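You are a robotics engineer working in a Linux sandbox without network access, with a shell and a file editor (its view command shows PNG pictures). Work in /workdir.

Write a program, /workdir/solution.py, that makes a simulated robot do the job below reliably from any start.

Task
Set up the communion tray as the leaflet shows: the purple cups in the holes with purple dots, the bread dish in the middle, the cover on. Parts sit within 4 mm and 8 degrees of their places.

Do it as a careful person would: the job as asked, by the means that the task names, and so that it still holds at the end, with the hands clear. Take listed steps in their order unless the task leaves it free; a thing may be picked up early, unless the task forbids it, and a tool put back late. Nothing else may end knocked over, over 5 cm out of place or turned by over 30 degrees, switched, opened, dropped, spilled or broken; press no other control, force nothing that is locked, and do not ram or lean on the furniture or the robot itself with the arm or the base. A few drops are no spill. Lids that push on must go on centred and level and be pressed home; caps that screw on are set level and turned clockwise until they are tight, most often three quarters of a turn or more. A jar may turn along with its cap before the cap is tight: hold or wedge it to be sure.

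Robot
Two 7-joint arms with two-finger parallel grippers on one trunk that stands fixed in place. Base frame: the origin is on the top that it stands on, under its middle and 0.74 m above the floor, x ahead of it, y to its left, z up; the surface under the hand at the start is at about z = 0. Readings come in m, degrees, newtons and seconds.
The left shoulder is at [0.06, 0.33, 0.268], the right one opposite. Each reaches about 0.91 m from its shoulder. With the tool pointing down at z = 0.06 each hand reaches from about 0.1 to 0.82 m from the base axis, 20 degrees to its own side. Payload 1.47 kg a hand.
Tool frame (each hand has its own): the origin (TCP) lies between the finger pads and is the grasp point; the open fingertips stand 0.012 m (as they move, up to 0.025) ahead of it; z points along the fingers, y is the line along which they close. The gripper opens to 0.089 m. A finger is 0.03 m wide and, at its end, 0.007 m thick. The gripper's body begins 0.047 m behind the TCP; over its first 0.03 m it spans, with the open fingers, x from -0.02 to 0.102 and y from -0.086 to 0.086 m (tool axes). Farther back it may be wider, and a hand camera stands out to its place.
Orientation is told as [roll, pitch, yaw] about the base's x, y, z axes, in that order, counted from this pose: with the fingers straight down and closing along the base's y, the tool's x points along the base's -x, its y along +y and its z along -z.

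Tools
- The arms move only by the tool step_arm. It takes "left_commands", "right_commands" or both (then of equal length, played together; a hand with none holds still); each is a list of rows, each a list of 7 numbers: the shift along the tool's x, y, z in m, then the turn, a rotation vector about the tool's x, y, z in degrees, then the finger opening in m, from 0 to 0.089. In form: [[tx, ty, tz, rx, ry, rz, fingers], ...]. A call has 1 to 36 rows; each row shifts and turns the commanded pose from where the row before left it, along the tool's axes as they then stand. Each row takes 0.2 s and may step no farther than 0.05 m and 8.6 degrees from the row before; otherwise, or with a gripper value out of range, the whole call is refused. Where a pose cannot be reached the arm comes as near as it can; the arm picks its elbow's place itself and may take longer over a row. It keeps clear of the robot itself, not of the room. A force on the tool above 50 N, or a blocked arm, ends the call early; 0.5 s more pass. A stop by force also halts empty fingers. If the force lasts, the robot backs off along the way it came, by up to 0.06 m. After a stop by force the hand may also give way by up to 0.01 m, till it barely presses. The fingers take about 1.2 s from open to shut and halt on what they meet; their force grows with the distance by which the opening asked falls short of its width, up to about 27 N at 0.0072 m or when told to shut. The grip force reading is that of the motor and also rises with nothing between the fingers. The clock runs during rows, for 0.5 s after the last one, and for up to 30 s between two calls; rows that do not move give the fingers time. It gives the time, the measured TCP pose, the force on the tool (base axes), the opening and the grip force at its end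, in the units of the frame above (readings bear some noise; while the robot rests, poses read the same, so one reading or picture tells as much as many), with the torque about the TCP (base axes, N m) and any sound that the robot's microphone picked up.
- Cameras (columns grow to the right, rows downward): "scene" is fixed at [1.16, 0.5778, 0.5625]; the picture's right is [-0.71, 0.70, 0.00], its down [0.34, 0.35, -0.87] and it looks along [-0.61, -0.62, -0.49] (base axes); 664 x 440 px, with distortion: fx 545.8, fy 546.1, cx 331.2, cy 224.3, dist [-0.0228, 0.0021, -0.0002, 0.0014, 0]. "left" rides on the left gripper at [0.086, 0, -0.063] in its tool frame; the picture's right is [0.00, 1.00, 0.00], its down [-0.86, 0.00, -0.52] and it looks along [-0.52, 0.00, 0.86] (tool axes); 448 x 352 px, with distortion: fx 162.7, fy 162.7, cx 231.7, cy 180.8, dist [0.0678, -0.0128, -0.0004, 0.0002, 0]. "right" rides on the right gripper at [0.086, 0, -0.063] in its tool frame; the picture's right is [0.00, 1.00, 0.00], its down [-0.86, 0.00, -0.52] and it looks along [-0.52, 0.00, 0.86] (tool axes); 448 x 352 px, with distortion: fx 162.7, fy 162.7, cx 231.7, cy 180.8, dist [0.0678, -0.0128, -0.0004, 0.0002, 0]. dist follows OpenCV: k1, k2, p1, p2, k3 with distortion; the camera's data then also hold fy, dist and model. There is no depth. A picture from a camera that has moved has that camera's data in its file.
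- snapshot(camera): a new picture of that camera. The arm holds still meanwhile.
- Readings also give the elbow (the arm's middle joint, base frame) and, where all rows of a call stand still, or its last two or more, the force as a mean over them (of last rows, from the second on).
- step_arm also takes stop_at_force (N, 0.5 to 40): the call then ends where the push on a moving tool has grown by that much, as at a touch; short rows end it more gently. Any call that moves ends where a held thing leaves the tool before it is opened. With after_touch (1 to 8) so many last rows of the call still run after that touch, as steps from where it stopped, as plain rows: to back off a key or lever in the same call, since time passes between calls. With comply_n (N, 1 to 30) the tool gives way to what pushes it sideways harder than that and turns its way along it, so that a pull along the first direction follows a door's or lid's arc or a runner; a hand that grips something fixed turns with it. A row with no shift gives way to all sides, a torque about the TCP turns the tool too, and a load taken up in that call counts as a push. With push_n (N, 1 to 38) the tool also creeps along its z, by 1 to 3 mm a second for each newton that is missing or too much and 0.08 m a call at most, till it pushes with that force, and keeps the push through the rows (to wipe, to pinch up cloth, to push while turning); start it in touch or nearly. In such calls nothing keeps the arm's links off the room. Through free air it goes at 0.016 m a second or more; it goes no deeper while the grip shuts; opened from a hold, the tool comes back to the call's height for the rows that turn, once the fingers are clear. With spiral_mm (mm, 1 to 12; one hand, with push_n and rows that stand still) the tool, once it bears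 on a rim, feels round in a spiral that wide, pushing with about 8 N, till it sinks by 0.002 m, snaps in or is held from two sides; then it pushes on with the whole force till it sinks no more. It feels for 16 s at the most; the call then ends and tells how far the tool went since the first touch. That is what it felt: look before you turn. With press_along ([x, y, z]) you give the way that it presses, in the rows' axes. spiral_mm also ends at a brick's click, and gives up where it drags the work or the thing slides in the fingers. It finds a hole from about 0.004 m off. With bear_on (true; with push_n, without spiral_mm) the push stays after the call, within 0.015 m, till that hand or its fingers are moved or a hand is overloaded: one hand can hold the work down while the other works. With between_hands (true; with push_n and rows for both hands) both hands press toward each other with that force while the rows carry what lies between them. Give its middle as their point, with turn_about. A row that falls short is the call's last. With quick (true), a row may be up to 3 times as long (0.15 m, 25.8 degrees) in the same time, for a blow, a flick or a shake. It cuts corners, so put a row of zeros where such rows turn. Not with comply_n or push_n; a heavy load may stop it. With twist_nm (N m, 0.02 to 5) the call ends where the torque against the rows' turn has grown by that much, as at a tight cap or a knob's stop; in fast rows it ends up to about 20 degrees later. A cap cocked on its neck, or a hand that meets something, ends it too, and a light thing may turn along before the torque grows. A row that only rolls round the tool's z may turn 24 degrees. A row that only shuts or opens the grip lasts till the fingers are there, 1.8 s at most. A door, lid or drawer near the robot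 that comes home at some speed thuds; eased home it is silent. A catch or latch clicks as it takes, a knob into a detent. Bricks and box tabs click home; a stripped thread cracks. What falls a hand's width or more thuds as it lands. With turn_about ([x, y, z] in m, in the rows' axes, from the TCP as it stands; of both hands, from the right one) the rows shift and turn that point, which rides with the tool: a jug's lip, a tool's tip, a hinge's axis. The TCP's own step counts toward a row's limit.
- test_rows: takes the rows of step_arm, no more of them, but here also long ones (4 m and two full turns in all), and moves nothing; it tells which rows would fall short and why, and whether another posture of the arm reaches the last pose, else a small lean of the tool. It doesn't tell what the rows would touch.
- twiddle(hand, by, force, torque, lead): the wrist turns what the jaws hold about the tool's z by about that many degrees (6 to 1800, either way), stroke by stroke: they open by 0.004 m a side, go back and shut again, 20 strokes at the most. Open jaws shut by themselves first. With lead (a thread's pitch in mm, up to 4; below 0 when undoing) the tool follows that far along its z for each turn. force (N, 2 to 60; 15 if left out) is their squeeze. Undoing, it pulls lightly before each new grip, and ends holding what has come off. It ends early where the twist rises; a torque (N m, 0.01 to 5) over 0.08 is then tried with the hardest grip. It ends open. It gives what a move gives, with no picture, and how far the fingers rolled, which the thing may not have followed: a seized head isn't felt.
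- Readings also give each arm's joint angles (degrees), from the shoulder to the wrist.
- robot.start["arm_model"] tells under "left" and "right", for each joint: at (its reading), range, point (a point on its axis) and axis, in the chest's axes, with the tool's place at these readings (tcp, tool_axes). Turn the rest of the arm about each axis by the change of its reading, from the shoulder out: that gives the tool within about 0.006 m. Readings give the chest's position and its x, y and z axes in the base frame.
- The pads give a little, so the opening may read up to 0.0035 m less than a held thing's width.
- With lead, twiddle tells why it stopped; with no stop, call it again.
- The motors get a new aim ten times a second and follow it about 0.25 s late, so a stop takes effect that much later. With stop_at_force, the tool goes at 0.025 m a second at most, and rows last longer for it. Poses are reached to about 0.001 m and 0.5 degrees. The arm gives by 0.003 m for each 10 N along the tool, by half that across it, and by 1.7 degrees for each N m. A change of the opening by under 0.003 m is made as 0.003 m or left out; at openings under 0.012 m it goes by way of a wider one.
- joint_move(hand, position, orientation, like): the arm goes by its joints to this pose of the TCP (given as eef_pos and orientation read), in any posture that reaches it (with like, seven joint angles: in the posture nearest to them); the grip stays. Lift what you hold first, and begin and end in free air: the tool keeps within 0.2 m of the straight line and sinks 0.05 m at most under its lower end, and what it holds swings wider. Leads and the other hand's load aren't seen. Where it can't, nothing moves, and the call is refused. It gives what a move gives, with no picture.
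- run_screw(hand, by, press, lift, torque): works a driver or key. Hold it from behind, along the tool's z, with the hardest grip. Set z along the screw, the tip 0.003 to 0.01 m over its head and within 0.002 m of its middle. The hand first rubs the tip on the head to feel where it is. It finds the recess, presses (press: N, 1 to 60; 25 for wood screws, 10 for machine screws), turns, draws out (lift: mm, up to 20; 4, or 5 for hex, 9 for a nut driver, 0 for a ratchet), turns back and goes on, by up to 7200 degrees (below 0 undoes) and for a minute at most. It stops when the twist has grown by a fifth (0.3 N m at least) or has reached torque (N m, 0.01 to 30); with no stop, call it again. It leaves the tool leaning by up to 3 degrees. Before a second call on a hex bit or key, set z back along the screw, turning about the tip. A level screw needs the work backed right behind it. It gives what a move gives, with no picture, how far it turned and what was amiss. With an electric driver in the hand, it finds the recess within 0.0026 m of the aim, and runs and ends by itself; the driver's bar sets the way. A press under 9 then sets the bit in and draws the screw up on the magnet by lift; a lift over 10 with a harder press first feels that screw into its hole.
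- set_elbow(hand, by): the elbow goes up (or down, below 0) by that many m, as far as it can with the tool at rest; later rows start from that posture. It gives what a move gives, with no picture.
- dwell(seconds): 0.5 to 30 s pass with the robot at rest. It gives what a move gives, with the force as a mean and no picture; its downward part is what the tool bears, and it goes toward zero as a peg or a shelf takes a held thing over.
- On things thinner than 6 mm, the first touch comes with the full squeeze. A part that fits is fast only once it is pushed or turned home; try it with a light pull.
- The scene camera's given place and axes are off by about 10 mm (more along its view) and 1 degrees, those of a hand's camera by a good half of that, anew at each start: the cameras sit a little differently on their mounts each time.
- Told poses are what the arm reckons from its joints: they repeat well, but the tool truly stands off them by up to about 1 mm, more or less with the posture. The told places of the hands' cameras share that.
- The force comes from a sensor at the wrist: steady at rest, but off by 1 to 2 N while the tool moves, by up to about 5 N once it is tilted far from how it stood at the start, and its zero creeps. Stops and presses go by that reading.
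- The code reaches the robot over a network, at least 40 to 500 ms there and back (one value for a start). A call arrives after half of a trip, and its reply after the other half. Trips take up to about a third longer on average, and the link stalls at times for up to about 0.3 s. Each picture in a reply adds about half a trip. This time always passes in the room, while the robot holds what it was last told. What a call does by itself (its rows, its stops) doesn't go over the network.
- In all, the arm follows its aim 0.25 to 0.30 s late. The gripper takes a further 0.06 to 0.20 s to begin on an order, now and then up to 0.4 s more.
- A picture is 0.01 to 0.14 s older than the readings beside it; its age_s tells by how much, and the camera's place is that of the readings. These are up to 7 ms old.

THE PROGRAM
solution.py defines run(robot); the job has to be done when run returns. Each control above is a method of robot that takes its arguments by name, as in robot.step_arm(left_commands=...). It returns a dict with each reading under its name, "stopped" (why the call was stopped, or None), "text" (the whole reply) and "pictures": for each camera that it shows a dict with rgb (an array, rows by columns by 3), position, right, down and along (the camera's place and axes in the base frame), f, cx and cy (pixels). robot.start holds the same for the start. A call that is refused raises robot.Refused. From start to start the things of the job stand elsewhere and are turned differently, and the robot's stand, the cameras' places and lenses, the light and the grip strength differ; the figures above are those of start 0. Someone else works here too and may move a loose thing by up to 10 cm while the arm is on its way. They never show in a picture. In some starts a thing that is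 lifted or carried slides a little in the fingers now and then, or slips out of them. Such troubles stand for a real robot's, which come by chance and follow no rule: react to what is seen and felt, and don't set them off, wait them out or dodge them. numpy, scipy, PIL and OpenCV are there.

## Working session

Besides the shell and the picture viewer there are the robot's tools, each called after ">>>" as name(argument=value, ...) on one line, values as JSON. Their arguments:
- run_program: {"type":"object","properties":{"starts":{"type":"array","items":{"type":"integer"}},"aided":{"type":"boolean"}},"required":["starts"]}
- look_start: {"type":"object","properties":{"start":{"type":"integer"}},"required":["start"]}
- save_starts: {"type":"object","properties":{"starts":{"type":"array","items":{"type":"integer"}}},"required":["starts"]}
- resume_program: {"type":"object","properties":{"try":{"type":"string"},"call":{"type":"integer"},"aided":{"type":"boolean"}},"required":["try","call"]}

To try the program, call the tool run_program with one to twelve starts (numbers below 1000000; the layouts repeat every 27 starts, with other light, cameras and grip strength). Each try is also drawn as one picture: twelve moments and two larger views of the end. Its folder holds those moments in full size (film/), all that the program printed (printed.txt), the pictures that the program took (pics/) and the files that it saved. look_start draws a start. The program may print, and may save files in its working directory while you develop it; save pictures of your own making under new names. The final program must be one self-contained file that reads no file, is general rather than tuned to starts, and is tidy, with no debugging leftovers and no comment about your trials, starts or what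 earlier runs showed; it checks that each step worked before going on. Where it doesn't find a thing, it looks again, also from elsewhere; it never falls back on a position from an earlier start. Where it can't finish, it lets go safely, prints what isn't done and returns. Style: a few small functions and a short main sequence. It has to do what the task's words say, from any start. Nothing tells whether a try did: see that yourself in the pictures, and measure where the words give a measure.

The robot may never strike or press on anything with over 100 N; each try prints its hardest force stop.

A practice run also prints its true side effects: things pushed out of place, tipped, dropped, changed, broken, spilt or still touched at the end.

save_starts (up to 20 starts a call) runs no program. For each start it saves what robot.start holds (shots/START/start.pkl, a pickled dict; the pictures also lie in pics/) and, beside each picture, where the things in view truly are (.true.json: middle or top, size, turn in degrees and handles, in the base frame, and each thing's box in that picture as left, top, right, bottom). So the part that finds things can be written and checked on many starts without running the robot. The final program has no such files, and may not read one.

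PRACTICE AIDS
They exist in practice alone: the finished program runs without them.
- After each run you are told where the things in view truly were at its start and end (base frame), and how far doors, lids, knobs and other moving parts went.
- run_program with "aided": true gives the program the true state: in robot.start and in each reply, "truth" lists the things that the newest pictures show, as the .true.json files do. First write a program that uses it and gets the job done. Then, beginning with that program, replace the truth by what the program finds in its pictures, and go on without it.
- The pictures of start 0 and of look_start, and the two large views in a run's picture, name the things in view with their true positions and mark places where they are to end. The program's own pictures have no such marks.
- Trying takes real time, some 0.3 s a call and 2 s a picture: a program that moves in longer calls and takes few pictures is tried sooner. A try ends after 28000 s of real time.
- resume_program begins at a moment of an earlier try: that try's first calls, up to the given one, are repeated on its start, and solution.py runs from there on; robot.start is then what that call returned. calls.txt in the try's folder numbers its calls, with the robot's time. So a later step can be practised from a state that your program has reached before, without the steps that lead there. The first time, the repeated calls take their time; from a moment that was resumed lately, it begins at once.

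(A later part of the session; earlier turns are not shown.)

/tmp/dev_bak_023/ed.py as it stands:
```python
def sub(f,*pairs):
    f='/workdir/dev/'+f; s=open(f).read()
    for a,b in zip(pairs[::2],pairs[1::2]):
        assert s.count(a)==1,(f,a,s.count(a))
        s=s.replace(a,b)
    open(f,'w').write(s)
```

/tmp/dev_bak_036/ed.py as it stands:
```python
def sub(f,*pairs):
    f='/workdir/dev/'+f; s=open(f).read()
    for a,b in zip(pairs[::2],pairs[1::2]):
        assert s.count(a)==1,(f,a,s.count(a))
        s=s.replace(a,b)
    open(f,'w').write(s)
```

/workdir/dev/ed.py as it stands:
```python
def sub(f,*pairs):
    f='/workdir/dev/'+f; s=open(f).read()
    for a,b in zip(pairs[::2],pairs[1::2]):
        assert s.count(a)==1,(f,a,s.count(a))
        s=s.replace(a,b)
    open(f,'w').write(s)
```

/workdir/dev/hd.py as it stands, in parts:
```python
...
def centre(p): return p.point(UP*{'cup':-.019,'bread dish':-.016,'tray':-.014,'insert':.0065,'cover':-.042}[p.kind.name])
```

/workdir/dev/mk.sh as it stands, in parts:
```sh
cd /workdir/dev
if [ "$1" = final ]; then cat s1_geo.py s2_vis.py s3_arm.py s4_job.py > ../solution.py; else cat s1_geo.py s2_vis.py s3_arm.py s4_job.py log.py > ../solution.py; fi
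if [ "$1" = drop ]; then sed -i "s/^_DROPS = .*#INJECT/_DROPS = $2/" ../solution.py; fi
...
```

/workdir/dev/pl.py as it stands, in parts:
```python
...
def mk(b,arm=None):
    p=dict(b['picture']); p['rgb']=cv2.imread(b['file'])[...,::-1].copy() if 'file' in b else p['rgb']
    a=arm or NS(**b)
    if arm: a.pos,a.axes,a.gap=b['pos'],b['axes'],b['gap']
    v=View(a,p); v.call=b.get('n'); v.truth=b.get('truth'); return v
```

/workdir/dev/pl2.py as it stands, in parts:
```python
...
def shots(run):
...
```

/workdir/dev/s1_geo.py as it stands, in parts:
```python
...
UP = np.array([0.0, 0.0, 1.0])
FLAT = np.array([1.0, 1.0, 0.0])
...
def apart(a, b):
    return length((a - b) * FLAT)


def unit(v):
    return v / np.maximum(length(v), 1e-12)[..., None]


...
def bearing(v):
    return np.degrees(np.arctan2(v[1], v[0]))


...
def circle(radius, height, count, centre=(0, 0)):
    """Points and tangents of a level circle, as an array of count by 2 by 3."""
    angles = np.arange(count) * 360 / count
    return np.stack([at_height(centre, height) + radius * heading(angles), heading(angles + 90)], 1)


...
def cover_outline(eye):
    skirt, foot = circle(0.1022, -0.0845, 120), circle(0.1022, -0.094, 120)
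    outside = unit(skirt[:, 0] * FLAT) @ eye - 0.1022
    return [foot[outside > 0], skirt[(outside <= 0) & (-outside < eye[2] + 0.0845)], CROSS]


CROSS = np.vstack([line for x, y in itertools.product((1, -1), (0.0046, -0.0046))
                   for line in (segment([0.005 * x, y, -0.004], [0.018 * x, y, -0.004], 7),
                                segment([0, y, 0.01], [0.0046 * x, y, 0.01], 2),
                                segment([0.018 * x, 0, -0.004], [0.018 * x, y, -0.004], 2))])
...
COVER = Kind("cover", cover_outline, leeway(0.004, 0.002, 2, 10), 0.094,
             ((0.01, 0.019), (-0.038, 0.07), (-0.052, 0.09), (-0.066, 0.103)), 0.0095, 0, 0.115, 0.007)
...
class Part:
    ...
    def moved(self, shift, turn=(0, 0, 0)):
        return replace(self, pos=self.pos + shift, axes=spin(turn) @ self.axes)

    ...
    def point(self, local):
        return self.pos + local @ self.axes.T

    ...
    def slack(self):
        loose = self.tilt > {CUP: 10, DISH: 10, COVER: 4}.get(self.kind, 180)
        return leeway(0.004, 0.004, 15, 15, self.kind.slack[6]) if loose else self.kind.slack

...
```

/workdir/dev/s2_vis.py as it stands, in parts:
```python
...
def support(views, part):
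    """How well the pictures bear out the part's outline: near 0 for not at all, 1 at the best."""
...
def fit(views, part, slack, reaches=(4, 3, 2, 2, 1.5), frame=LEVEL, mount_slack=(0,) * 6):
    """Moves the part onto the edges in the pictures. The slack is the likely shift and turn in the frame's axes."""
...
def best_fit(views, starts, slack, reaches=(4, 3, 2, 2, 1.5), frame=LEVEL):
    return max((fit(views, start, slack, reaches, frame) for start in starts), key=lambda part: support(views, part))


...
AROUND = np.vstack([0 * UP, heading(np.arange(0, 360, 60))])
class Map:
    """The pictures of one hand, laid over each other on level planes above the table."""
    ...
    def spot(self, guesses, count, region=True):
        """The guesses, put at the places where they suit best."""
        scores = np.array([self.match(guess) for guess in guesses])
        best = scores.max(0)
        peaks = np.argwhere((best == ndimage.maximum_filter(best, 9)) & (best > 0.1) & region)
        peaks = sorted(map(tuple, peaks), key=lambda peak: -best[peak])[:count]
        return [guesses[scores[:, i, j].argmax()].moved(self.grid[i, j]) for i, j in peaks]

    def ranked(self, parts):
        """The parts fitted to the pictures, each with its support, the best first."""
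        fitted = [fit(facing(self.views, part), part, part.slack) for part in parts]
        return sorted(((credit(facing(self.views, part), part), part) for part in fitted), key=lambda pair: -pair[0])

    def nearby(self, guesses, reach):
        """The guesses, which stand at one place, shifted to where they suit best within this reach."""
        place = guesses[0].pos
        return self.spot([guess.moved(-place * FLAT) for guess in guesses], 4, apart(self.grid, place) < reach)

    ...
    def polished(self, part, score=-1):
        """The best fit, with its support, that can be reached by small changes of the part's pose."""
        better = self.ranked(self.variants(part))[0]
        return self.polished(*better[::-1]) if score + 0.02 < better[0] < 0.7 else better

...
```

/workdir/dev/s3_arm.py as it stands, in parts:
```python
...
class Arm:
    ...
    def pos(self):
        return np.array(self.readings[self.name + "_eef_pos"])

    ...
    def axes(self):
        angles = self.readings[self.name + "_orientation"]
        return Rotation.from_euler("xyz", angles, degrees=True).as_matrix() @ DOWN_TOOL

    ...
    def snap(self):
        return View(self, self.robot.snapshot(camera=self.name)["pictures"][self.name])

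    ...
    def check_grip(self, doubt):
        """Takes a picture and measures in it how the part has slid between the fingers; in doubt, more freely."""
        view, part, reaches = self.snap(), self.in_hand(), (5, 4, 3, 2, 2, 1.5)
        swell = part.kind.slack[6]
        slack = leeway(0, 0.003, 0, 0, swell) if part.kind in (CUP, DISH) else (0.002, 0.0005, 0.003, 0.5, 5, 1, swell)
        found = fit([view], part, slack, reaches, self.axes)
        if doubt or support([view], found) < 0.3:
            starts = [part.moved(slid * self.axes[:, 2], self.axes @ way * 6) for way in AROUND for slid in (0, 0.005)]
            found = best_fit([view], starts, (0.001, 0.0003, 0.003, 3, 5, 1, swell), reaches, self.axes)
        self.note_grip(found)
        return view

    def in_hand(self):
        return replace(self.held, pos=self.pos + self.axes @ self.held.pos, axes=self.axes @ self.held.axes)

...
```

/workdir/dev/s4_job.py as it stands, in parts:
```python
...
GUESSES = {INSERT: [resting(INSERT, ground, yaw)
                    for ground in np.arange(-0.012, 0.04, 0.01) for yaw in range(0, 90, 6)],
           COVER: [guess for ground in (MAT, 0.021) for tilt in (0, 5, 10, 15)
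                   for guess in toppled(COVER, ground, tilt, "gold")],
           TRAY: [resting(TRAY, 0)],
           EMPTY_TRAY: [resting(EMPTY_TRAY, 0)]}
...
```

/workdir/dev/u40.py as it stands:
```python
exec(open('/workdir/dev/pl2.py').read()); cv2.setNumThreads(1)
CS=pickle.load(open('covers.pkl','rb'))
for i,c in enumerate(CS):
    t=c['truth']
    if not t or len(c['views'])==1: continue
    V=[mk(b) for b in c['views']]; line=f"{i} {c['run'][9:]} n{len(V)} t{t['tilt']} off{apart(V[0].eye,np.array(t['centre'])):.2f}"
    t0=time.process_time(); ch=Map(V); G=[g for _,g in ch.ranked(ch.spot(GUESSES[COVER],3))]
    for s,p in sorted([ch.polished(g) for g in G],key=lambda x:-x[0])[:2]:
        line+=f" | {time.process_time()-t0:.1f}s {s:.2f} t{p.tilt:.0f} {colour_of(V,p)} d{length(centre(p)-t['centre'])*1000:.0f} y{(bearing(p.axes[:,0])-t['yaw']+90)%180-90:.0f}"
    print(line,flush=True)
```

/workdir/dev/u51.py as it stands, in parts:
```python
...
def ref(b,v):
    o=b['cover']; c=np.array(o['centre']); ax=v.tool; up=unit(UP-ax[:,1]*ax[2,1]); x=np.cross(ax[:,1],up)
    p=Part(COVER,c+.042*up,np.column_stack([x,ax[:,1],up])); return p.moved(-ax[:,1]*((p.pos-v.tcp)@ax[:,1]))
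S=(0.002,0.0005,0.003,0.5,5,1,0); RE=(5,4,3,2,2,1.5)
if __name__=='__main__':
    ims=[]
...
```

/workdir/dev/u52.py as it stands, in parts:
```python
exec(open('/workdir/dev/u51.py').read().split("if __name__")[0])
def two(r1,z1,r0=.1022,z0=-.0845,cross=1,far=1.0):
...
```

```bash
cd /workdir/dev; cat pl2.py; echo ---; cat u47.py; echo ---; cat pl.py; time python3 u40.py > /tmp/u40_old.txt; cat /tmp/u40_old.txt
```

```text
# views with truth from a light log and the pics folder
exec(open('/workdir/dev/pl.py').read())
def shots(run):
    L=pickle.load(open(f'/workdir/runs/{run}/log.pkl','rb')); R=raw(run); st=dict(L[0][2]); M={}; B={}; k=0
    for i,(name,a,out) in enumerate(L[1:],1):
        if name=='snapshot':
            b=R[k]; k+=1; h=a['camera']; assert b['name']==h
            pos=np.array(st[h+'_eef_pos']); ax=Rotation.from_euler('xyz',st[h+'_orientation'],degrees=True).as_matrix()@DOWN_TOOL
            assert length(pos-b['pos'])<.02,(i,pos,b['pos'])
            b.update(pos=pos,axes=ax,gap=st[h+'_finger_gap'],mount=M[h][0],grey=M[h][1],truth=out.get('truth'),n=i); B[i]=b
        elif name=='mount': M[a]=out
        else: st.update(out)
    return B
def overlay(v,parts,zoom=2):
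    im=cv2.resize(v.picture['rgb'][...,::-1],None,fx=zoom,fy=zoom,interpolation=cv2.INTER_CUBIC).copy()
    for p,c in zip(parts,((0,0,255),(0,255,0),(255,0,0),(0,255,255))*9):
        uv,n,w=v.trace(p,p.lines(v.eye))
        for q in uv[w>0]: cv2.circle(im,tuple(np.round((q+.5)*zoom).astype(int).tolist()),1,c,-1)
    return im
def tile(ims,cols):
    ims=ims+[0*ims[0]]*(-len(ims)%cols); cv2.imwrite('/workdir/v/a.png',np.vstack([np.hstack(ims[i:i+cols]) for i in range(0,len(ims),cols)]))
---
exec(open('/workdir/dev/pl2.py').read())
cases=pickle.load(open('/workdir/dev/hover.pkl','rb'))
rng=np.random.default_rng(0)
def outline(r,cross=True):
    def f(eye):
        skirt, foot = circle(r, -0.0845, 120), circle(r, -0.094, 120)
        outside = unit(skirt[:, 0] * FLAT) @ eye - r
        return [foot[outside > 0], skirt[(outside <= 0) & (-outside < eye[2] + 0.0845)]]+[CROSS]*cross
    return f
V=[mk(b) for b in cases]
def test(name,ol,slack,reaches=(5,4,3,2,2,1.5),slid=0):
    E=[]
    for b,v in zip(cases,V):
        o=b['cover']; c=np.array(o['centre'])
        if o['tilt']>3: continue
        ax=v.tool; up=unit(UP-ax[:,1]*ax[2,1]); x=np.cross(ax[:,1],up)
        p=Part(COVER,c+.042*up,np.column_stack([x,ax[:,1],up])); p=p.moved(-ax[:,1]*((p.pos-v.tcp)@ax[:,1])+UP*(.001+slid)).drawn_as(ol)
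        f=fit([v],p,slack,reaches,ax); E.append(np.r_[(centre(f)-c)@ax*[1,1,-1]*1000,support([v],f)])
    E=np.array(E); print(f'{name:28s} mean',E.mean(0).round(2),'sd',E.std(0).round(2),'max',np.abs(E).max(0).round(1),'min',E.min(0).round(2)[2:]); return E
S=(0.002,0.0005,0.003,0.5,5,1,0)
for slid in (0,.007):
    print('slid',slid)
    E=test('now',outline(.1022),S,slid=slid)
    test('r .103',outline(.103),S,slid=slid)
    test('r .1035',outline(.1035),S,slid=slid)
    test('swell',outline(.1022),S[:6]+(1,),slid=slid)
    test('no cross',outline(.1022,False),S,slid=slid)
    test('reach 7',outline(.1022),S,(7,5,4,3,2,1.5),slid=slid)
    test('z .005',outline(.1022),(0.002,0.0005,0.005,0.5,5,1,0),slid=slid)
    test('x tilt 2',outline(.1022),(0.002,0.0005,0.003,2,5,1,0),slid=slid)
---
# views from the pics folder of a run
exec(open('/workdir/dev/hd.py').read())
import json,re,time
from types import SimpleNamespace as NS
C=np.column_stack([[0,1,0],[-.857,0,-.515],[-.515,0,.857]])
def raw(run):
    out=[]
    for f in sorted(glob.glob(f'/workdir/runs/{run}/pics/*.json'),key=lambda f:int(f.split('/')[-1].split('_')[0])):
        n,name=f.split('/')[-1][:-5].split('_')
        if int(n)==0: continue
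        p=json.load(open(f)); p['position']=np.array(p['position']); T=told_axes(p); ax=T@C.T; pos=p['position']-ax@[.086,0,-.063]
        out.append(dict(n=int(n),name=name,pos=pos,axes=ax,gap=.045,picture=p,file=f[:-4]+'png',mount=np.r_[(p['position']-pos)@T,0,0,0],grey=np.zeros(2)))
    return out
def mk(b,arm=None):
    p=dict(b['picture']); p['rgb']=cv2.imread(b['file'])[...,::-1].copy() if 'file' in b else p['rgb']
    a=arm or NS(**b)
    if arm: a.pos,a.axes,a.gap=b['pos'],b['axes'],b['gap']
    v=View(a,p); v.call=b.get('n'); v.truth=b.get('truth'); return v
1 2 n2 t0 off0.06 | 3.6s 0.70 t1 gold d2 y0 | 3.6s 0.69 t1 gold d2 y0
2 2 n2 t0 off0.06 | 3.5s 0.68 t1 gold d2 y0 | 3.5s 0.68 t1 gold d2 y0
39 2 n2 t11 off0.07 | 3.7s 0.61 t10 gold d0 y0 | 3.7s 0.61 t10 gold d0 y0
42 2 n2 t11 off0.07 | 3.7s 0.61 t10 gold d1 y-1 | 3.7s 0.61 t10 gold d1 y-1
43 2 n2 t11 off0.06 | 3.5s 0.58 t10 gold d1 y-3 | 3.5s 0.37 t15 gold d16 y42
45 2 n2 t0 off0.06 | 3.5s 0.68 t1 gold d2 y1 | 3.5s 0.30 t9 gold d23 y15
46 2 n2 t0 off0.06 | 3.7s 0.71 t1 gold d2 y2 | 3.7s 0.33 t12 gold d21 y3
48 2 n2 t0 off0.06 | 3.4s 0.71 t1 gold d1 y-1 | 3.4s 0.32 t12 gold d23 y3
49 2 n2 t0 off0.07 | 3.4s 0.71 t1 gold d2 y-1 | 3.4s 0.71 t1 gold d2 y-1
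54 2 n2 t15 off0.07 | 4.2s 0.56 t14 gold d2 y-0 | 4.2s 0.56 t14 gold d2 y-0
60 2 n2 t15 off0.06 | 3.7s 0.60 t14 gold d2 y0 | 3.7s 0.38 t20 None d15 y-84
66 2 n2 t15 off0.06 | 3.5s 0.43 t17 None d18 y-84 | 3.5s 0.25 t1 white d17 y89
72 2 n2 t15 off0.06 | 3.4s 0.35 t7 white d16 y-5 | 3.4s 0.34 t20 gold d14 y-77
102 2 n2 t15 off0.06 | 3.5s 0.62 t14 gold d2 y0 | 3.5s 0.62 t14 gold d2 y0
108 2 n2 t15 off0.07 | 4.1s 0.42 t17 None d18 y-84 | 4.1s 0.36 t12 None d14 y-7
114 2 n2 t15 off0.07 | 3.9s 0.59 t14 gold d2 y-0 | 3.9s 0.35 t12 None d13 y-3
116 9 n2 t0 off0.06 | 3.0s 0.74 t1 gold d1 y0 | 3.0s 0.74 t1 gold d1 y0
117 9 n2 t0 off0.06 | 3.1s 0.71 t1 gold d1 y1 | 3.1s 0.71 t1 gold d1 y1
120 9 n2 t10 off0.06 | 3.2s 0.66 t10 gold d1 y-3 | 3.2s 0.66 t10 gold d1 y-2
123 9 n2 t10 off0.06 | 3.1s 0.71 t10 gold d1 y0 | 3.1s 0.37 t13 white d19 y1
124 9 n2 t10 off0.06 | 3.7s 0.67 t10 gold d1 y1 | 3.7s 0.67 t10 gold d1 y1
126 9 n2 t0 off0.06 | 3.0s 0.73 t1 gold d1 y-0 | 3.0s 0.72 t1 gold d1 y-0
128 9 n2 t0 off0.06 | 3.0s 0.73 t1 gold d0 y1 | 3.0s 0.72 t1 gold d1 y1
130 9 n2 t0 off0.06 | 2.9s 0.73 t1 gold d1 y0 | 2.9s 0.73 t1 gold d1 y0
131 9 n2 t0 off0.06 | 3.5s 0.71 t1 gold d1 y1 | 3.5s 0.71 t1 gold d1 y1
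133 9 n2 t0 off0.06 | 3.1s 0.74 t1 gold d2 y-1 | 3.1s 0.74 t1 gold d2 y-1
135 13 n2 t0 off0.05 | 4.3s 0.58 t1 gold d3 y0 | 4.3s 0.58 t1 gold d3 y0
136 13 n2 t0 off0.05 | 3.8s 0.59 t1 gold d3 y-0 | 3.8s 0.59 t1 gold d3 y-0
207 13 n2 t11 off0.06 | 3.5s 0.61 t11 gold d2 y-3 | 3.5s 0.29 t6 gold d16 y-32
real	1m43.911s
user	1m41.314s
sys	0m1.794s
```

```bash
cd /workdir/dev; cat hd.py; python3 - <<'E'
from ed import sub
sub('s1_geo.py','''    skirt, foot = circle(0.1022, -0.0845, 120), circle(0.1022, -0.094, 120)
    outside = unit(skirt[:, 0] * FLAT) @ eye - 0.1022
    return [foot[outside > 0], skirt[(outside <= 0) & (-outside < eye[2] + 0.0845)], CROSS]
''','''    foot, skirt, shoulder = circle(0.1022, -0.094, 120), circle(0.1022, -0.083, 120), circle(0.095, -0.072, 120)
    slant = (0.1022 - unit(skirt[:, 0] * FLAT) @ eye) / max(eye[2] + 0.083, 0.01)
    return [foot[slant < 0], skirt[(slant >= 0) & (slant < 0.65)], shoulder[slant < 1.4], CROSS]
''')
E
time python3 u40.py > /tmp/u40_new.txt; paste -d'\n' /tmp/u40_old.txt /tmp/u40_new.txt
```

```text
import sys; sys.path.insert(0,'/workdir/dev')
exec(''.join(open(f'/workdir/dev/{n}.py').read() for n in ('s1_geo','s2_vis','s3_arm','s4_job')))
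from dv import *
def crop(v,p,half,zoom,gain=1):
    im=cv2.resize(np.clip(v.picture['rgb'][...,::-1]*float(gain),0,255).astype(np.uint8),None,fx=zoom,fy=zoom,interpolation=cv2.INTER_CUBIC)
    return cv2.getRectSubPix(im,(2*half*zoom,2*half*zoom),tuple(map(float,np.clip((v.project(p)+.5)*zoom,0,[448*zoom-1,352*zoom-1]))))
def tru(v,name,near=None):
    T=[o for o in v.truth if name in o['name']]
    return min(T,key=lambda o:0 if near is None else length(o['centre']-near)) if T else None
def surveys(run):
    V,arms,T=load(run,globals()); G=[]
    for v in V:
        if abs(v.tcp[2]-.18)<.008:
            if G and G[-1][-1].arm is v.arm and v.call-G[-1][-1].call<8: G[-1].append(v)
            else: G.append([v])
    return [g for g in G if len(g)>=8]
def truths(g):
    T=[]
    for v in g:
        for o in v.truth:
            if any(k in o['name'] for k in('n cup','dish','cover')) and not any(o['name']==q['name'] and length(np.subtract(o['centre'],q['centre']))<.005 for q in T): T.append(o)
    return T
def centre(p): return p.point(UP*{'cup':-.019,'bread dish':-.016,'tray':-.014,'insert':.0065,'cover':-.042}[p.kind.name])
1 2 n2 t0 off0.06 | 3.6s 0.70 t1 gold d2 y0 | 3.6s 0.69 t1 gold d2 y0
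1 2 n2 t0 off0.06 | 4.8s 0.69 t1 gold d1 y-3 | 4.8s 0.33 t16 gold d20 y-0
2 2 n2 t0 off0.06 | 3.5s 0.68 t1 gold d2 y0 | 3.5s 0.68 t1 gold d2 y0
2 2 n2 t0 off0.06 | 4.8s 0.67 t1 gold d2 y-3 | 4.8s 0.32 t12 gold d20 y1
39 2 n2 t11 off0.07 | 3.7s 0.61 t10 gold d0 y0 | 3.7s 0.61 t10 gold d0 y0
39 2 n2 t11 off0.07 | 4.9s 0.62 t10 gold d1 y1 | 4.9s 0.34 t3 white d16 y-47
42 2 n2 t11 off0.07 | 3.7s 0.61 t10 gold d1 y-1 | 3.7s 0.61 t10 gold d1 y-1
42 2 n2 t11 off0.07 | 5.0s 0.65 t10 gold d1 y1 | 5.0s 0.35 t14 white d22 y74
43 2 n2 t11 off0.06 | 3.5s 0.58 t10 gold d1 y-3 | 3.5s 0.37 t15 gold d16 y42
43 2 n2 t11 off0.06 | 5.0s 0.66 t10 gold d2 y1 | 5.0s 0.37 t13 white d21 y74
45 2 n2 t0 off0.06 | 3.5s 0.68 t1 gold d2 y1 | 3.5s 0.30 t9 gold d23 y15
45 2 n2 t0 off0.06 | 4.9s 0.70 t0 gold d1 y0 | 4.9s 0.30 t12 gold d20 y2
46 2 n2 t0 off0.06 | 3.7s 0.71 t1 gold d2 y2 | 3.7s 0.33 t12 gold d21 y3
46 2 n2 t0 off0.06 | 4.5s 0.71 t0 gold d1 y1 | 4.5s 0.29 t16 None d34 y82
48 2 n2 t0 off0.06 | 3.4s 0.71 t1 gold d1 y-1 | 3.4s 0.32 t12 gold d23 y3
48 2 n2 t0 off0.06 | 4.4s 0.70 t0 gold d2 y0 | 4.4s 0.32 t16 None d26 y3
49 2 n2 t0 off0.07 | 3.4s 0.71 t1 gold d2 y-1 | 3.4s 0.71 t1 gold d2 y-1
49 2 n2 t0 off0.07 | 4.4s 0.71 t0 gold d1 y-0 | 4.4s 0.33 t13 white d27 y69
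54 2 n2 t15 off0.07 | 4.2s 0.56 t14 gold d2 y-0 | 4.2s 0.56 t14 gold d2 y-0
54 2 n2 t15 off0.07 | 4.5s 0.61 t15 gold d1 y-0 | 4.5s 0.61 t15 gold d1 y-0
60 2 n2 t15 off0.06 | 3.7s 0.60 t14 gold d2 y0 | 3.7s 0.38 t20 None d15 y-84
60 2 n2 t15 off0.06 | 4.9s 0.63 t15 gold d1 y-0 | 4.9s 0.61 t14 gold d1 y-1
66 2 n2 t15 off0.06 | 3.5s 0.43 t17 None d18 y-84 | 3.5s 0.25 t1 white d17 y89
66 2 n2 t15 off0.06 | 4.9s 0.63 t15 gold d1 y-1 | 4.9s 0.63 t15 gold d1 y-1
72 2 n2 t15 off0.06 | 3.4s 0.35 t7 white d16 y-5 | 3.4s 0.34 t20 gold d14 y-77
72 2 n2 t15 off0.06 | 5.0s 0.64 t15 gold d0 y-0 | 5.0s 0.64 t15 gold d0 y-0
102 2 n2 t15 off0.06 | 3.5s 0.62 t14 gold d2 y0 | 3.5s 0.62 t14 gold d2 y0
102 2 n2 t15 off0.06 | 4.9s 0.62 t14 gold d1 y-0 | 4.9s 0.62 t14 gold d1 y-1
108 2 n2 t15 off0.07 | 4.1s 0.42 t17 None d18 y-84 | 4.1s 0.36 t12 None d14 y-7
108 2 n2 t15 off0.07 | 4.6s 0.61 t15 gold d0 y-0 | 4.6s 0.61 t15 gold d1 y-0
114 2 n2 t15 off0.07 | 3.9s 0.59 t14 gold d2 y-0 | 3.9s 0.35 t12 None d13 y-3
114 2 n2 t15 off0.07 | 4.8s 0.63 t15 gold d1 y-1 | 4.8s 0.63 t15 gold d1 y-1
116 9 n2 t0 off0.06 | 3.0s 0.74 t1 gold d1 y0 | 3.0s 0.74 t1 gold d1 y0
116 9 n2 t0 off0.06 | 4.3s 0.70 t1 gold d2 y-0 | 4.3s 0.34 t12 gold d22 y-4
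117 9 n2 t0 off0.06 | 3.1s 0.71 t1 gold d1 y1 | 3.1s 0.71 t1 gold d1 y1
117 9 n2 t0 off0.06 | 4.6s 0.70 t0 gold d2 y0 | 4.7s 0.35 t5 gold d20 y2
120 9 n2 t10 off0.06 | 3.2s 0.66 t10 gold d1 y-3 | 3.2s 0.66 t10 gold d1 y-2
120 9 n2 t10 off0.06 | 4.6s 0.67 t10 gold d1 y-3 | 4.6s 0.67 t10 gold d1 y-3
123 9 n2 t10 off0.06 | 3.1s 0.71 t10 gold d1 y0 | 3.1s 0.37 t13 white d19 y1
123 9 n2 t10 off0.06 | 4.0s 0.71 t10 gold d1 y0 | 4.0s 0.71 t10 gold d1 y0
124 9 n2 t10 off0.06 | 3.7s 0.67 t10 gold d1 y1 | 3.7s 0.67 t10 gold d1 y1
124 9 n2 t10 off0.06 | 4.6s 0.67 t10 gold d1 y1 | 4.6s 0.66 t10 gold d1 y0
126 9 n2 t0 off0.06 | 3.0s 0.73 t1 gold d1 y-0 | 3.0s 0.72 t1 gold d1 y-0
126 9 n2 t0 off0.06 | 4.3s 0.72 t0 gold d1 y0 | 4.3s 0.37 t6 gold d22 y2
128 9 n2 t0 off0.06 | 3.0s 0.73 t1 gold d0 y1 | 3.0s 0.72 t1 gold d1 y1
128 9 n2 t0 off0.06 | 4.2s 0.71 t1 gold d2 y1 | 4.2s 0.34 t9 gold d21 y1
130 9 n2 t0 off0.06 | 2.9s 0.73 t1 gold d1 y0 | 2.9s 0.73 t1 gold d1 y0
130 9 n2 t0 off0.06 | 4.2s 0.71 t1 gold d2 y0 | 4.3s 0.35 t5 gold d23 y-1
131 9 n2 t0 off0.06 | 3.5s 0.71 t1 gold d1 y1 | 3.5s 0.71 t1 gold d1 y1
131 9 n2 t0 off0.06 | 4.4s 0.70 t0 gold d2 y1 | 4.4s 0.33 t5 gold d19 y-0
133 9 n2 t0 off0.06 | 3.1s 0.74 t1 gold d2 y-1 | 3.1s 0.74 t1 gold d2 y-1
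133 9 n2 t0 off0.06 | 4.4s 0.72 t0 gold d2 y-1 | 4.4s 0.69 t1 gold d2 y-1
135 13 n2 t0 off0.05 | 4.3s 0.58 t1 gold d3 y0 | 4.3s 0.58 t1 gold d3 y0
135 13 n2 t0 off0.05 | 4.1s 0.62 t1 gold d1 y1 | 4.1s 0.27 t7 white d26 y-7
136 13 n2 t0 off0.05 | 3.8s 0.59 t1 gold d3 y-0 | 3.8s 0.59 t1 gold d3 y-0
136 13 n2 t0 off0.05 | 4.1s 0.64 t0 gold d1 y-1 | 4.1s 0.30 t7 white d25 y1
207 13 n2 t11 off0.06 | 3.5s 0.61 t11 gold d2 y-3 | 3.5s 0.29 t6 gold d16 y-32
207 13 n2 t11 off0.06 | 4.5s 0.62 t10 gold d2 y-3 | 4.5s 0.61 t10 gold d2 y-3
real	2m15.243s
user	2m12.395s
sys	0m1.819s
```

```bash
cd /workdir/dev; cat > u54.py <<'E'
exec(open('/workdir/dev/u51.py').read().split("if __name__")[0].replace("for slid in (0,.007):","for slid in ():"))
cv2.setNumThreads(1)
def multi(v,part,turns,slids):
    ax=v.tool
    starts=[part.moved(s*ax[:,2],t*ax[:,1]) for s in slids for t in turns]
    return best_fit([v],starts,S,RE,ax)
for name,turns,slids in (('single',(0,),(0,)),('5x2',range(-4,5,2),(0,.005)),('5x3',range(-4,5,2),(0,.005,.01)),('3x3',(-2,0,2),(0,.004,.008)),('7x2',range(-6,7,2),(0,.006))):
    E=[]; t0=time.process_time()
    for b,v in zip(cases,V):
        if b['cover']['tilt']>3: continue
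        p=ref(b,v)
        for rot,slid in ((0,0),(1.5,0),(-1.5,.003),(3,.002),(-3,.005),(0,.008),(1,.011)):
            f=multi(v,p.moved(UP*slid,v.tool[:,1]*rot),turns,slids)
            E.append(np.r_[(f.point(-.094*UP)-p.point(-.094*UP))@v.tool*[1,1,-1]*1000,support([v],f)])
    E=np.array(E); print(name,len(E),f'{(time.process_time()-t0)/len(E):.2f}s','med',np.median(E,0).round(2),'sd',E.std(0).round(2),'max',E.max(0).round(1),'min',E.min(0).round(2),'n>2.5',(np.abs(E[:,0])>2.5).sum(),'n>4',(np.abs(E[:,0])>4).sum(),flush=True)
E
time python3 u54.py
```

```text
single 168 0.01s med [-0.17  0.25  1.35  0.56] sd [3.   0.54 3.93 0.16] max [ 7.4  2.2 14.3  0.8] min [-7.25 -1.37 -3.65  0.18] n>2.5 49 n>4 35
5x2 168 0.08s med [-0.21  0.29  0.66  0.71] sd [1.14 0.33 1.2  0.04] max [2.6 1.1 4.1 0.8] min [-2.3  -0.38 -2.82  0.53] n>2.5 2 n>4 0
5x3 168 0.12s med [-0.19  0.28  0.44  0.71] sd [1.15 0.33 1.18 0.04] max [2.6 1.1 2.5 0.8] min [-1.7  -0.4  -2.82  0.64] n>2.5 6 n>4 0
3x3 168 0.07s med [-0.21  0.29  0.48  0.71] sd [1.14 0.33 1.22 0.04] max [2.6 1.1 4.3 0.8] min [-2.69 -0.39 -2.98  0.54] n>2.5 5 n>4 0
7x2 168 0.12s med [-0.21  0.29  0.59  0.71] sd [1.16 0.33 1.17 0.04] max [2.6 1.1 2.7 0.8] min [-1.8  -0.39 -2.85  0.52] n>2.5 5 n>4 0
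real	1m8.687s
user	1m8.724s
sys	0m0.100s
```

```bash
cd /workdir/dev; python3 - <<'E'
from ed import sub
sub('s3_arm.py','''        view, part, reaches = self.snap(), self.in_hand(), (5, 4, 3, 2, 2, 1.5)
        swell = part.kind.slack[6]
''','''        view, part, reaches = self.snap(), self.in_hand(), (5, 4, 3, 2, 2, 1.5)
        (_, closing, forward), swell = self.axes.T, part.kind.slack[6]
''','''        found = fit([view], part, slack, reaches, self.axes)
        if doubt or support([view], found) < 0.3:
            starts = [part.moved(slid * self.axes[:, 2], self.axes @ way * 6) for way in AROUND for slid in (0, 0.005)]
''','''        swung = [part.moved(slid * forward, turn * closing) for slid in (0, 0.005, 0.01) for turn in range(-4, 5, 2)]
        found = best_fit([view], swung if part.kind is COVER else [part], slack, reaches, self.axes)
        if doubt or support([view], found) < 0.3:
            starts = [part.moved(slid * forward, self.axes @ way * 6) for way in AROUND for slid in (0, 0.005)]
''')
E
for f in u44 u45 u46 u48 u49 u50; do echo "--- $f"; cat $f.py; done; ls ../runs | tail -70 | tr '\n' ' '
```

```text
--- u44
exec(open('/workdir/dev/pl2.py').read()); cv2.setNumThreads(1)
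TR={0:(.454,.012,.030,42),1:(.454,.012,.030,42),7:(.417,.007,.034,84),8:(.417,.007,.034,84),12:(.536,.037,.032,68),13:(.545,-.085,.031,48),14:(.545,-.085,.031,48),17:(.609,-.044,.031,56),20:(.447,-.141,.032,59),23:(.525,.031,.034,85),27:(.492,.036,.032,95),6:None,19:None,28:None}
if sys.argv[1]=='19':
    CS=pickle.load(open('cases19.pkl','rb')); CS=[dict(CS[i],t=t and np.array(t[:3]),i=i) for i,t in TR.items()]
else:
    CS=pickle.load(open('cases20.pkl','rb')); CS=[dict(c,i=i,t=next((np.array(o['centre']) for o in c['truth'] if o['tilt']>3),None)) for i,c in enumerate(CS) if 'views' in c and i not in(2,3,4,5,22,23,24)]
for c in CS:
    V=[mk(b) for b in c['views']]; j=Job.__new__(Job); j.insert=resting(INSERT,.018,c['yaw']).moved(c['ins']*FLAT); j.tray=resting(TRAY,0).moved(c['ins']*FLAT); j.seated={}
    mis=j.check_holes([mk(b) for b in c['check']] if 'check' in c else V,range(13))
    it=iter(V*2); t0=time.process_time(); F=sorted(j.strays(NS(look=lambda *a,**k:next(it)))+mis,key=lambda x:-x[0]); t=c['t']
    def d(s,p):
        h=int(np.argmin(apart(j.insert.point(HOLES[:12]),p.middle))); ring=j.insert.drawn_as(lambda eye:[insert_outline(eye,j.seated)[1+h]])
        W=facing(V,p); ring=fit(W,ring,leeway(.001,0,0),(2,1.5))
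        return f"{s:.2f} {p.colour[0]} t{p.tilt:.0f} {'F' if h in j.seated else 'E'}{support(W,ring):.2f}/{apart(j.insert.point(HOLES[h]),p.middle)*1000:.0f}"
    good=[(s,p) for s,p in F if t is not None and length(p.middle-t)<.012]; bad=[(s,p) for s,p in F if t is None or length(p.middle-t)>.02]
    print(c['i'],len(j.seated),f'{time.process_time()-t0:.0f}s',t,[d(*g) for g in good[:1]],good and ((good[0][1].middle-t)*1000).round(1),'| bad',[d(*g) for g in bad[:5]],len(mis),flush=True)
--- u45
exec(open('/workdir/dev/pl2.py').read())
import re
cases=[]
for f in sorted(glob.glob('/workdir/runs/0[123]*/log.txt')):
    run=f.split('/')[-2]
    if int(run[:3])<18: continue
    ns=[int(m.group(1)) for m in re.finditer(r'check_grip.fit \[\[v(\d+)\] M\] -> <gold cover',open(f).read())]
    if not ns: continue
    try: B=shots(run)
    except Exception as e: print(run,'skip',repr(e)[:60]); continue
    for n in ns:
        b=B[n]; o=[o for o in b['truth'] or [] if 'cover' in o['name']]
        if o: b['run']=run; b['cover']=o[0]; cases.append(b); print(run,n,o[0]['centre'],o[0]['tilt'],o[0]['yaw'],b['pos'],round(b['pos'][2]-o[0]['centre'][2]-.042,4))
pickle.dump(cases,open('/workdir/dev/hover.pkl','wb')); print(len(cases)); print(cases[0]['cover'])
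--- u46
exec(open('/workdir/dev/pl2.py').read())
cases=pickle.load(open('/workdir/dev/hover.pkl','rb'))
ims=[]
for b in [c for c in cases if c['run'] in ('022_start13','036_start1','022_start15','022_start9')]:
    v=mk(b); o=b['cover']; p=Part(COVER,np.array(o['centre'])+.042*UP,spin(UP*o['yaw']))
    ims.append(overlay(v,[p])[:600,100:800]); cv2.putText(ims[-1],b['run'],(5,20),0,.6,(0,0,255),2)
tile(ims,2)
--- u48
exec(open('/workdir/dev/pl2.py').read())
cases=pickle.load(open('/workdir/dev/hover.pkl','rb'))
rng=np.random.default_rng(0)
def outline(r,cross=True):
    def f(eye):
        skirt, foot = circle(r, -0.0845, 120), circle(r, -0.094, 120)
        outside = unit(skirt[:, 0] * FLAT) @ eye - r
        return [foot[outside > 0], skirt[(outside <= 0) & (-outside < eye[2] + 0.0845)]]+[CROSS]*cross
    return f
V=[mk(b) for b in cases]
def test(name,ol,slack,reaches=(5,4,3,2,2,1.5),slid=0,slides=(0,)):
    E=[]
    for b,v in zip(cases,V):
        o=b['cover']; c=np.array(o['centre'])
        if o['tilt']>3: continue
        ax=v.tool; up=unit(UP-ax[:,1]*ax[2,1]); x=np.cross(ax[:,1],up)
        p=Part(COVER,c+.042*up,np.column_stack([x,ax[:,1],up])); p=p.moved(-ax[:,1]*((p.pos-v.tcp)@ax[:,1])+UP*(.001+slid)).drawn_as(ol)
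        f=best_fit([v],[p.moved(d*ax[:,2]) for d in slides],slack,reaches,ax); E.append(np.r_[(centre(f)-c)@ax*[1,1,-1]*1000,support([v],f)])
    E=np.array(E); print(f'{name:28s} mean',E.mean(0).round(2),'sd',E.std(0).round(2),'max',np.abs(E).max(0).round(1),'min',E.min(0).round(2)[2:]); return E

S=(0.002,0.0005,0.003,0.5,5,1,0)
for slid in (-.002,0,.003,.007,.011):
    print('slid',slid)
    test('now',outline(.1022),S,slid=slid)
    test('0 5',outline(.1022),S,slid=slid,slides=(0,.005))
    test('0 4 8',outline(.1022),S,slid=slid,slides=(0,.004,.008))
    test('0 5 10',outline(.1022),S,slid=slid,slides=(0,.005,.01))
    test('0 5 10 r1027',outline(.1027),S,slid=slid,slides=(0,.005,.01))
--- u49
exec(open('/workdir/dev/u47.py').read().split('def test')[0])
def arcs(r,lo,cross):
    def f(eye):
        skirt=circle(r,-0.0845,120); outside=unit(skirt[:,0]*FLAT)@eye-r
        return [skirt[(outside<=lo)&(-outside<eye[2]+0.0845)]]+[CROSS]*cross
    return f
def test(name,fn):
    R=[]
    for slid in (-.003,0,.004,.008):
        E=[]
        for b,v in zip(cases,V):
            o=b['cover']; c=np.array(o['centre'])
            if o['tilt']>3: continue
            ax=v.tool; up=unit(UP-ax[:,1]*ax[2,1]); x=np.cross(ax[:,1],up)
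            p=Part(COVER,c+.042*up,np.column_stack([x,ax[:,1],up])); p=p.moved(-ax[:,1]*((p.pos-v.tcp)@ax[:,1]))
            for rot in (-2,0,2):
                f=fn(v,p.moved(UP*(.001+slid),ax[:,1]*rot),ax); E.append(np.r_[(f.point(-.0845*UP)-p.point(-.0845*UP))@ax*[1,1,-1]*1000,support([v],f)])
        E=np.array(E); R.append(f'x {E[:,0].mean():4.1f}±{E[:,0].std():3.1f}[{E[:,0].min():4.1f},{E[:,0].max():4.1f}] z {E[:,2].mean():4.1f}±{E[:,2].std():3.1f}[{E[:,2].max():4.1f}]')
    print(f'{name:16s}',' | '.join(R),flush=True)
S=(0.002,0.0005,0.003,0.5,5,1,0); RE=(5,4,3,2,2,1.5)
if __name__=='__main__':
    test('now',lambda v,p,ax:fit([v],p,S,RE,ax))
    test('nocross',lambda v,p,ax:fit([v],p.drawn_as(arcs(.1022,0,0)),S,RE,ax))
    test('nocross up3',lambda v,p,ax:fit([v],p.moved(.003*UP).drawn_as(arcs(.1022,0,0)),S,(7,)+RE,ax))
    test('nocross up6',lambda v,p,ax:fit([v],p.moved(.006*UP).drawn_as(arcs(.1022,0,0)),(0.002,0.0005,0.006,0.5,5,1,0),(7,)+RE,ax))
    for lo in (-.04,-.06):
        test(f'side {lo}',lambda v,p,ax:fit([v],p.drawn_as(arcs(.1022,lo,0)),S,(7,)+RE,ax))
        test(f'side+cr {lo}',lambda v,p,ax:best_fit([v],[p.drawn_as(arcs(.1022,lo,1)).moved(-d*UP) for d in (0,.005)],S,RE,ax))
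--- u50
exec(open('/workdir/dev/u49.py').read().split("if __name__")[0])
ims=[]
for b,v in zip(cases,V):
    o=b['cover']; c=np.array(o['centre']); ax=v.tool; up=unit(UP-ax[:,1]*ax[2,1]); x=np.cross(ax[:,1],up)
    p=Part(COVER,c+.042*up,np.column_stack([x,ax[:,1],up])); p=p.moved(-ax[:,1]*((p.pos-v.tcp)@ax[:,1]))
    F=[fit([v],p.moved(UP*.001,ax[:,1]*rot),S,RE,ax) for rot in (-4,-2,0,2,4)]
    e=[((f.point(-.0845*UP)-p.point(-.0845*UP))@ax*[1,1,-1]*1000) for f in F]
    print(b['run'],o['tilt'],'centre-tcp',((c-v.tcp)@ax*1000).round(1),' '.join(f'({a[0]:5.1f} {a[2]:4.1f} s{support([v],f):.2f})' for a,f in zip(e,F)))
    if len(ims)<4 and e[3][0]<-4: ims.append(overlay(v,[F[1],F[3]],3)[60:760,330:1030])
tile(ims,2)
020_start0 020_start13 020_start2 020_start4 020_start7 020_start9 021_start0 021_start1 021_start10 021_start4 021_start6 021_start7 022_start13 022_start14 022_start15 022_start2 022_start5 022_start7 022_start9 023_start20 023_start21 023_start22 023_start23 023_start24 023_start25 023_start26 024_start26 025_start26 026_start26 027_start26 028_start26 029_start26 030_start26 031_start26 032_start26 033_start26 034_start26 035_start26 036_start1 036_start21 036_start26 036_start8 037_start1001 037_start1004 037_start1007 037_start1010 037_start1013 037_start1016 037_start1025 038_start1025 039_start1025 040_start1025 041_start1025 042_start1025 043_start1025 044_start1025 045_start26 046_start26 047_start26 048_start26 049_start26 050_start26 051_start26 052_start26 053_start26 054_start26 055_start26 056_start26 057_start26 058_start1025 
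```

```bash
cd /workdir/dev; grep -h -B3 "sits" ../runs/038_start1025/log.txt | tail -12; cat > u55.py <<'E'
exec(open('/workdir/dev/pl2.py').read()); cv2.setNumThreads(1)
import re
k=int(sys.argv[1]); n=0
for f in sorted(glob.glob('/workdir/runs/0[2345]*/log.txt')):
    run=f.split('/')[-2]; txt=open(f).read().split('\n')
    ns=[(int(re.search(r'#(\d+)',l).group(1)),l.split('->')[-1]) for i,l in enumerate(txt) if '.sits' in l and 'cover' in txt[i-1]]
    if not ns: continue
    n+=1
    if n%2!=k: continue
    try: B=shots(run)
    except Exception as e: print(run,'skip',repr(e)[:60]); continue
    for c,res in ns:
        bs=[B[i] for i in sorted(B) if i<c][-4:]; V=[mk(b) for b in bs]
        ch=Map(V[:2]); fits=sorted([ch.polished(g) for _,g in ch.ranked(ch.spot(GUESSES[COVER],3))],key=lambda x:-x[0])
        s0,p0=fits[0]
        ch=Map(V[2:]); s,p=ch.polished(ch.ranked([p0]+ch.nearby([p0],.025))[0][1])
        T=[o for b in bs for o in b['truth'] or []]; o=next((o for o in T if 'cover' in o['name']),None)
        tr=[o for i in sorted(B) if i<c for o in B[i]['truth'] or [] if o['name'].endswith('tray')]
        line=f"{run:14s} old{res:6s} s {s0:.2f} {s:.2f} z{(p.pos[2]-.115)*1000:5.1f} t{p.tilt:.1f} y{(bearing(p.axes[:,0]))%180-90:5.1f}"
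        if o and tr:
            t=np.array(tr[-1]['centre']); line+=f" origin{apart(p.pos,t)*1000:4.1f} foot{apart(p.point(-.094*UP),t)*1000:4.1f} | true off{apart(np.array(o['centre']),t)*1000:4.1f} z{(o['centre'][2]-.073)*1000:.0f} t{o['tilt']} y{o['yaw']} err{((centre(p)-o['centre'])*1000).round(1)}"
        print(line,flush=True)
E
(python3 u55.py 0 > /tmp/a0.txt &  python3 u55.py 1 > /tmp/a1.txt; wait); sort /tmp/a0.txt /tmp/a1.txt
```

```text
  70.6 #69   find.polished [] -> [0.208 < insert [ 0.4669 -0.0832 -0.0112] t5 b43 FALSE>]
  70.6 #69   find.polished [] -> [0.270 < insert [ 0.4551 -0.0191  0.0023] t14 b14 d[ 10.8  15.9 -17. ] t0 y-90.0>]
  75.2 #75   inspect.polished [] -> [0.866 < insert [ 0.4461 -0.0339  0.0192] t0 b-0 d[0.1 0.1 0.2] t0 y-90.0>]
  75.2 #75   set_on_tray.sits [] -> 
--
 600.0 #593   find.polished [] -> [0.725 <gold cover [ 0.4471 -0.0333  0.0702] t1 b90 d[ 0.2 -0.3  2.2] t0 y90.0>]
 600.0 #593   find.polished [] -> [0.726 <gold cover [ 0.4471 -0.0333  0.0701] t1 b90 d[ 0.2 -0.3  2.1] t0 y90.0>]
 605.7 #599   inspect.polished [] -> [0.726 <gold cover [ 0.4471 -0.0334  0.0705] t1 b90 d[ 0.2 -0.4  2.5] t0 y90.0>]
 605.7 #599   set_on_tray.sits [] -> 
020_start2     old       s 0.63 0.65 z  1.5 t10.4 y-71.4 origin179.3 foot162.4 | true off172.2 z3 t11 y18.0 err[ 0.3 -0.4 -0.8]
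020_start9     old       s 0.50 0.69 z -1.8 t0.6 y -0.9 origin 0.5 foot 1.1 | true off 1.0 z26 t1 y90.0 err[  0.4   0.1 -27.8]
020_start9     old       s 0.73 0.71 z  0.4 t9.9 y  3.2 origin143.2 foot128.3 | true off136.0 z2 t10 y93.0 err[-0.2  0.5 -1. ]
021_start0     old       s 0.56 0.62 z  1.8 t10.1 y  5.1 origin150.7 foot135.1 | true off143.1 z2 t10 y95.0 err[0.8 0.7 0.4]
021_start0     old       s 0.63 0.55 z  4.1 t11.7 y  1.4 origin74.1 foot55.1 | true off65.9 z6 t12 y92.0 err[ 0.9 -0.1 -1. ]
021_start0     old       s 0.69 0.70 z -1.0 t0.5 y  0.6 origin 2.0 foot 1.3 | true off 1.0 z0 t0 y90.0 err[ 1.5  0.2 -1. ]
021_start1     old       s 0.72 0.72 z -1.1 t0.4 y -0.2 origin 1.8 foot 1.2 | true off 1.0 z0 t0 y-90.0 err[-0.1 -1.3 -1.1]
021_start10    old       s 0.72 0.68 z -0.9 t0.7 y -0.1 origin 1.9 foot 1.0 | true off 1.4 z0 t0 y-90.0 err[-0.7 -0.4 -0.9]
021_start4     old       s 0.65 0.66 z  1.9 t10.3 y-68.4 origin191.9 foot175.1 | true off184.4 z3 t10 y21.0 err[-0.2 -0.  -0.4]
021_start4     old       s 0.73 0.72 z -0.7 t0.4 y -0.2 origin 0.4 foot 1.1 | true off 0.0 z0 t0 y-90.0 err[-0.5  0.5 -0.7]
021_start6     old       s 0.61 0.68 z  2.9 t10.3 y  2.4 origin180.6 foot163.7 | true off172.1 z3 t11 y93.0 err[-0.7  0.9  0.6]
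021_start6     old       s 0.67 0.68 z  2.2 t14.1 y  0.7 origin47.3 foot24.4 | true off36.0 z3 t14 y90.0 err[0.2 1.  0.5]
021_start6     old       s 0.69 0.69 z  0.3 t0.9 y  0.5 origin 1.7 foot 2.2 | true off 1.4 z0 t0 y91.0 err[-0.7  0.6  0.3]
022_start13    old       s 0.70 0.72 z  0.4 t0.5 y -0.1 origin 1.2 foot 1.9 | true off 2.0 z0 t0 y-90.0 err[0.5 0.3 0.4]
022_start14    old       s 0.72 0.72 z  0.3 t0.4 y -0.1 origin 1.8 foot 1.2 | true off 1.4 z0 t0 y90.0 err[ 0.6 -0.5  0.3]
022_start15    old       s 0.74 0.71 z -0.2 t0.3 y  1.0 origin 0.8 foot 0.3 | true off 1.4 z0 t0 y90.0 err[-0.6  1.5 -0.2]
022_start2     old       s 0.69 0.74 z -1.3 t0.4 y -0.2 origin 2.0 foot 1.6 | true off 1.4 z0 t0 y-90.0 err[-1.4 -0.8 -1.3]
022_start5     old       s 0.73 0.74 z -0.7 t0.1 y  1.5 origin 0.4 foot 0.6 | true off 1.4 z0 t0 y90.0 err[-1.2 -1.4 -0.7]
022_start7     old       s 0.73 0.68 z -0.7 t0.9 y  1.2 origin 1.2 foot 1.0 | true off 2.2 z0 t0 y-90.0 err[-1.2  0.7 -0.7]
022_start9     old       s 0.71 0.72 z -1.4 t0.6 y -0.6 origin 1.0 foot 0.2 | true off 1.4 z0 t0 y90.0 err[-0.5  0.8 -1.4]
036_start1     old       s 0.72 0.71 z -1.4 t0.5 y  0.1 origin 2.8 foot 2.0 | true off 1.4 z0 t0 y-90.0 err[-0.  -1.3 -1.4]
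036_start21    old       s 0.73 0.73 z -0.7 t0.3 y  0.5 origin 1.1 foot 1.0 | true off 1.0 z0 t0 y-90.0 err[-0.5  0.1 -0.7]
036_start26    old       s 0.71 0.69 z -1.8 t0.8 y  0.4 origin 1.9 foot 3.2 | true off 1.0 z0 t0 y90.0 err[-2.2 -0.1 -1.8]
036_start8     old       s 0.71 0.70 z -2.4 t0.9 y  0.2 origin 3.3 foot 3.4 | true off 2.2 z0 t0 y90.0 err[-1.1 -0.5 -2.4]
038_start1025  old       s 0.72 0.71 z  0.4 t0.4 y -0.4 origin 1.7 foot 1.5 | true off 2.2 z0 t0 y90.0 err[-0.3 -0.5  0.4]
```

```bash
cd /workdir/runs; grep -h -B1 "\.sits" 02[0-2]*/log.txt 03*/log.txt | grep insert | sed 's/.*-> //' | awk '{print $1,$7,$8,$9,$10,$11,$12,$13,$14,$15}' | sort -k2 | column -c 200
```

```text
bash: column: command not found
```

```bash
cd /workdir/runs; grep -h -B1 "\.sits" 02[0-2]*/log.txt 03*/log.txt | grep insert | sed 's/.*-> //' | sed 's/< insert//'
```

```text
[0.825  [ 0.5205 -0.025   0.0203] t1 b-0 d[ 0.4 -1.   1.3] t0 y-90.0>]
[0.823  [ 0.466  -0.0088  0.0195] t0 b-0 d[-1.  -0.8  0.5] t0 y90.0>]
[0.854  [ 0.5197 -0.0276  0.0182] t0 b-0 d[ 0.7  0.4 -0.8] t0 y90.0>]
[0.823  [ 0.5387 -0.0397  0.0195] t0 b-0 d[-0.3 -0.7  0.5] t0 y180.0>]
[0.841  [ 0.4486 -0.0771  0.0203] t0 b0 d[-0.4 -0.1  1.3] t0 y-179.0>]
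[0.824  [ 0.5202 -0.0251  0.0202] t1 b-0 d[ 0.1 -0.1  1.2] t0 y-90.0>]
[0.827  [ 0.5281 -0.0099  0.0192] t0 b0 d[0.1 0.2 0.2] t0 y90.0>]
[0.818  [ 0.538  -0.0221  0.02  ] t1 b-0 d[-0.1 -0.   1. ] t0 y90.0>]
[0.842  [ 0.5149 -0.0269  0.0201] t0 b-0 d[0.9 0.1 1.1] t0 y0.0>]
[0.828  [ 0.4618 -0.0412  0.0196] t1 b-0 d[-0.3 -0.2  0.6] t0 y-90.0>]
[0.828  [ 0.5395 -0.0393  0.0204] t0 b0 d[-0.5 -0.2  1.4] t0 y-180.0>]
[0.823  [ 0.4657 -0.0089  0.0197] t0 b0 d[-1.3 -0.9  0.7] t0 y90.0>]
[0.856  [ 0.5134 -0.0314  0.0207] t0 b-0 d[1.4 0.5 1.7] t0 y90.0>]
[0.829  [ 0.5361 -0.0278  0.0202] t0 b0 d[0.1 0.2 1.2] t0 y-90.0>]
[0.860  [ 0.5194 -0.028   0.0193] t0 b-0 d[ 0.3 -1.   0.3] t0 y90.0>]
[0.834  [ 0.5213 -0.0537  0.0198] t0 b-1 d[0.3 0.3 0.8] t0 y90.0>]
[0.822  [ 0.539  -0.0387  0.0195] t0 b-0 d[0.  0.3 0.5] t0 y180.0>]
[0.821  [ 0.4481 -0.0771  0.0211] t0 b-0 d[ 0.1 -0.1  2.1] t0 y-180.0>]
[0.815  [ 0.5286 -0.0097  0.0193] t0 b0 d[-0.5  0.3  0.3] t0 y90.0>]
[0.826  [ 0.4955 -0.0238  0.0209] t1 b-0 d[0.4 0.2 1.9] t0 y90.0>]
[0.824  [ 0.4455 -0.0352  0.0183] t0 b0 d[-0.5 -0.2 -0.7] t0 y-90.0>]
[0.840  [ 0.4431 -0.017   0.0186] t0 b-0 d[ 0.1  0.  -0.4] t0 y90.0>]
[0.866  [ 0.4461 -0.0339  0.0192] t0 b-0 d[0.1 0.1 0.2] t0 y-90.0>]
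```

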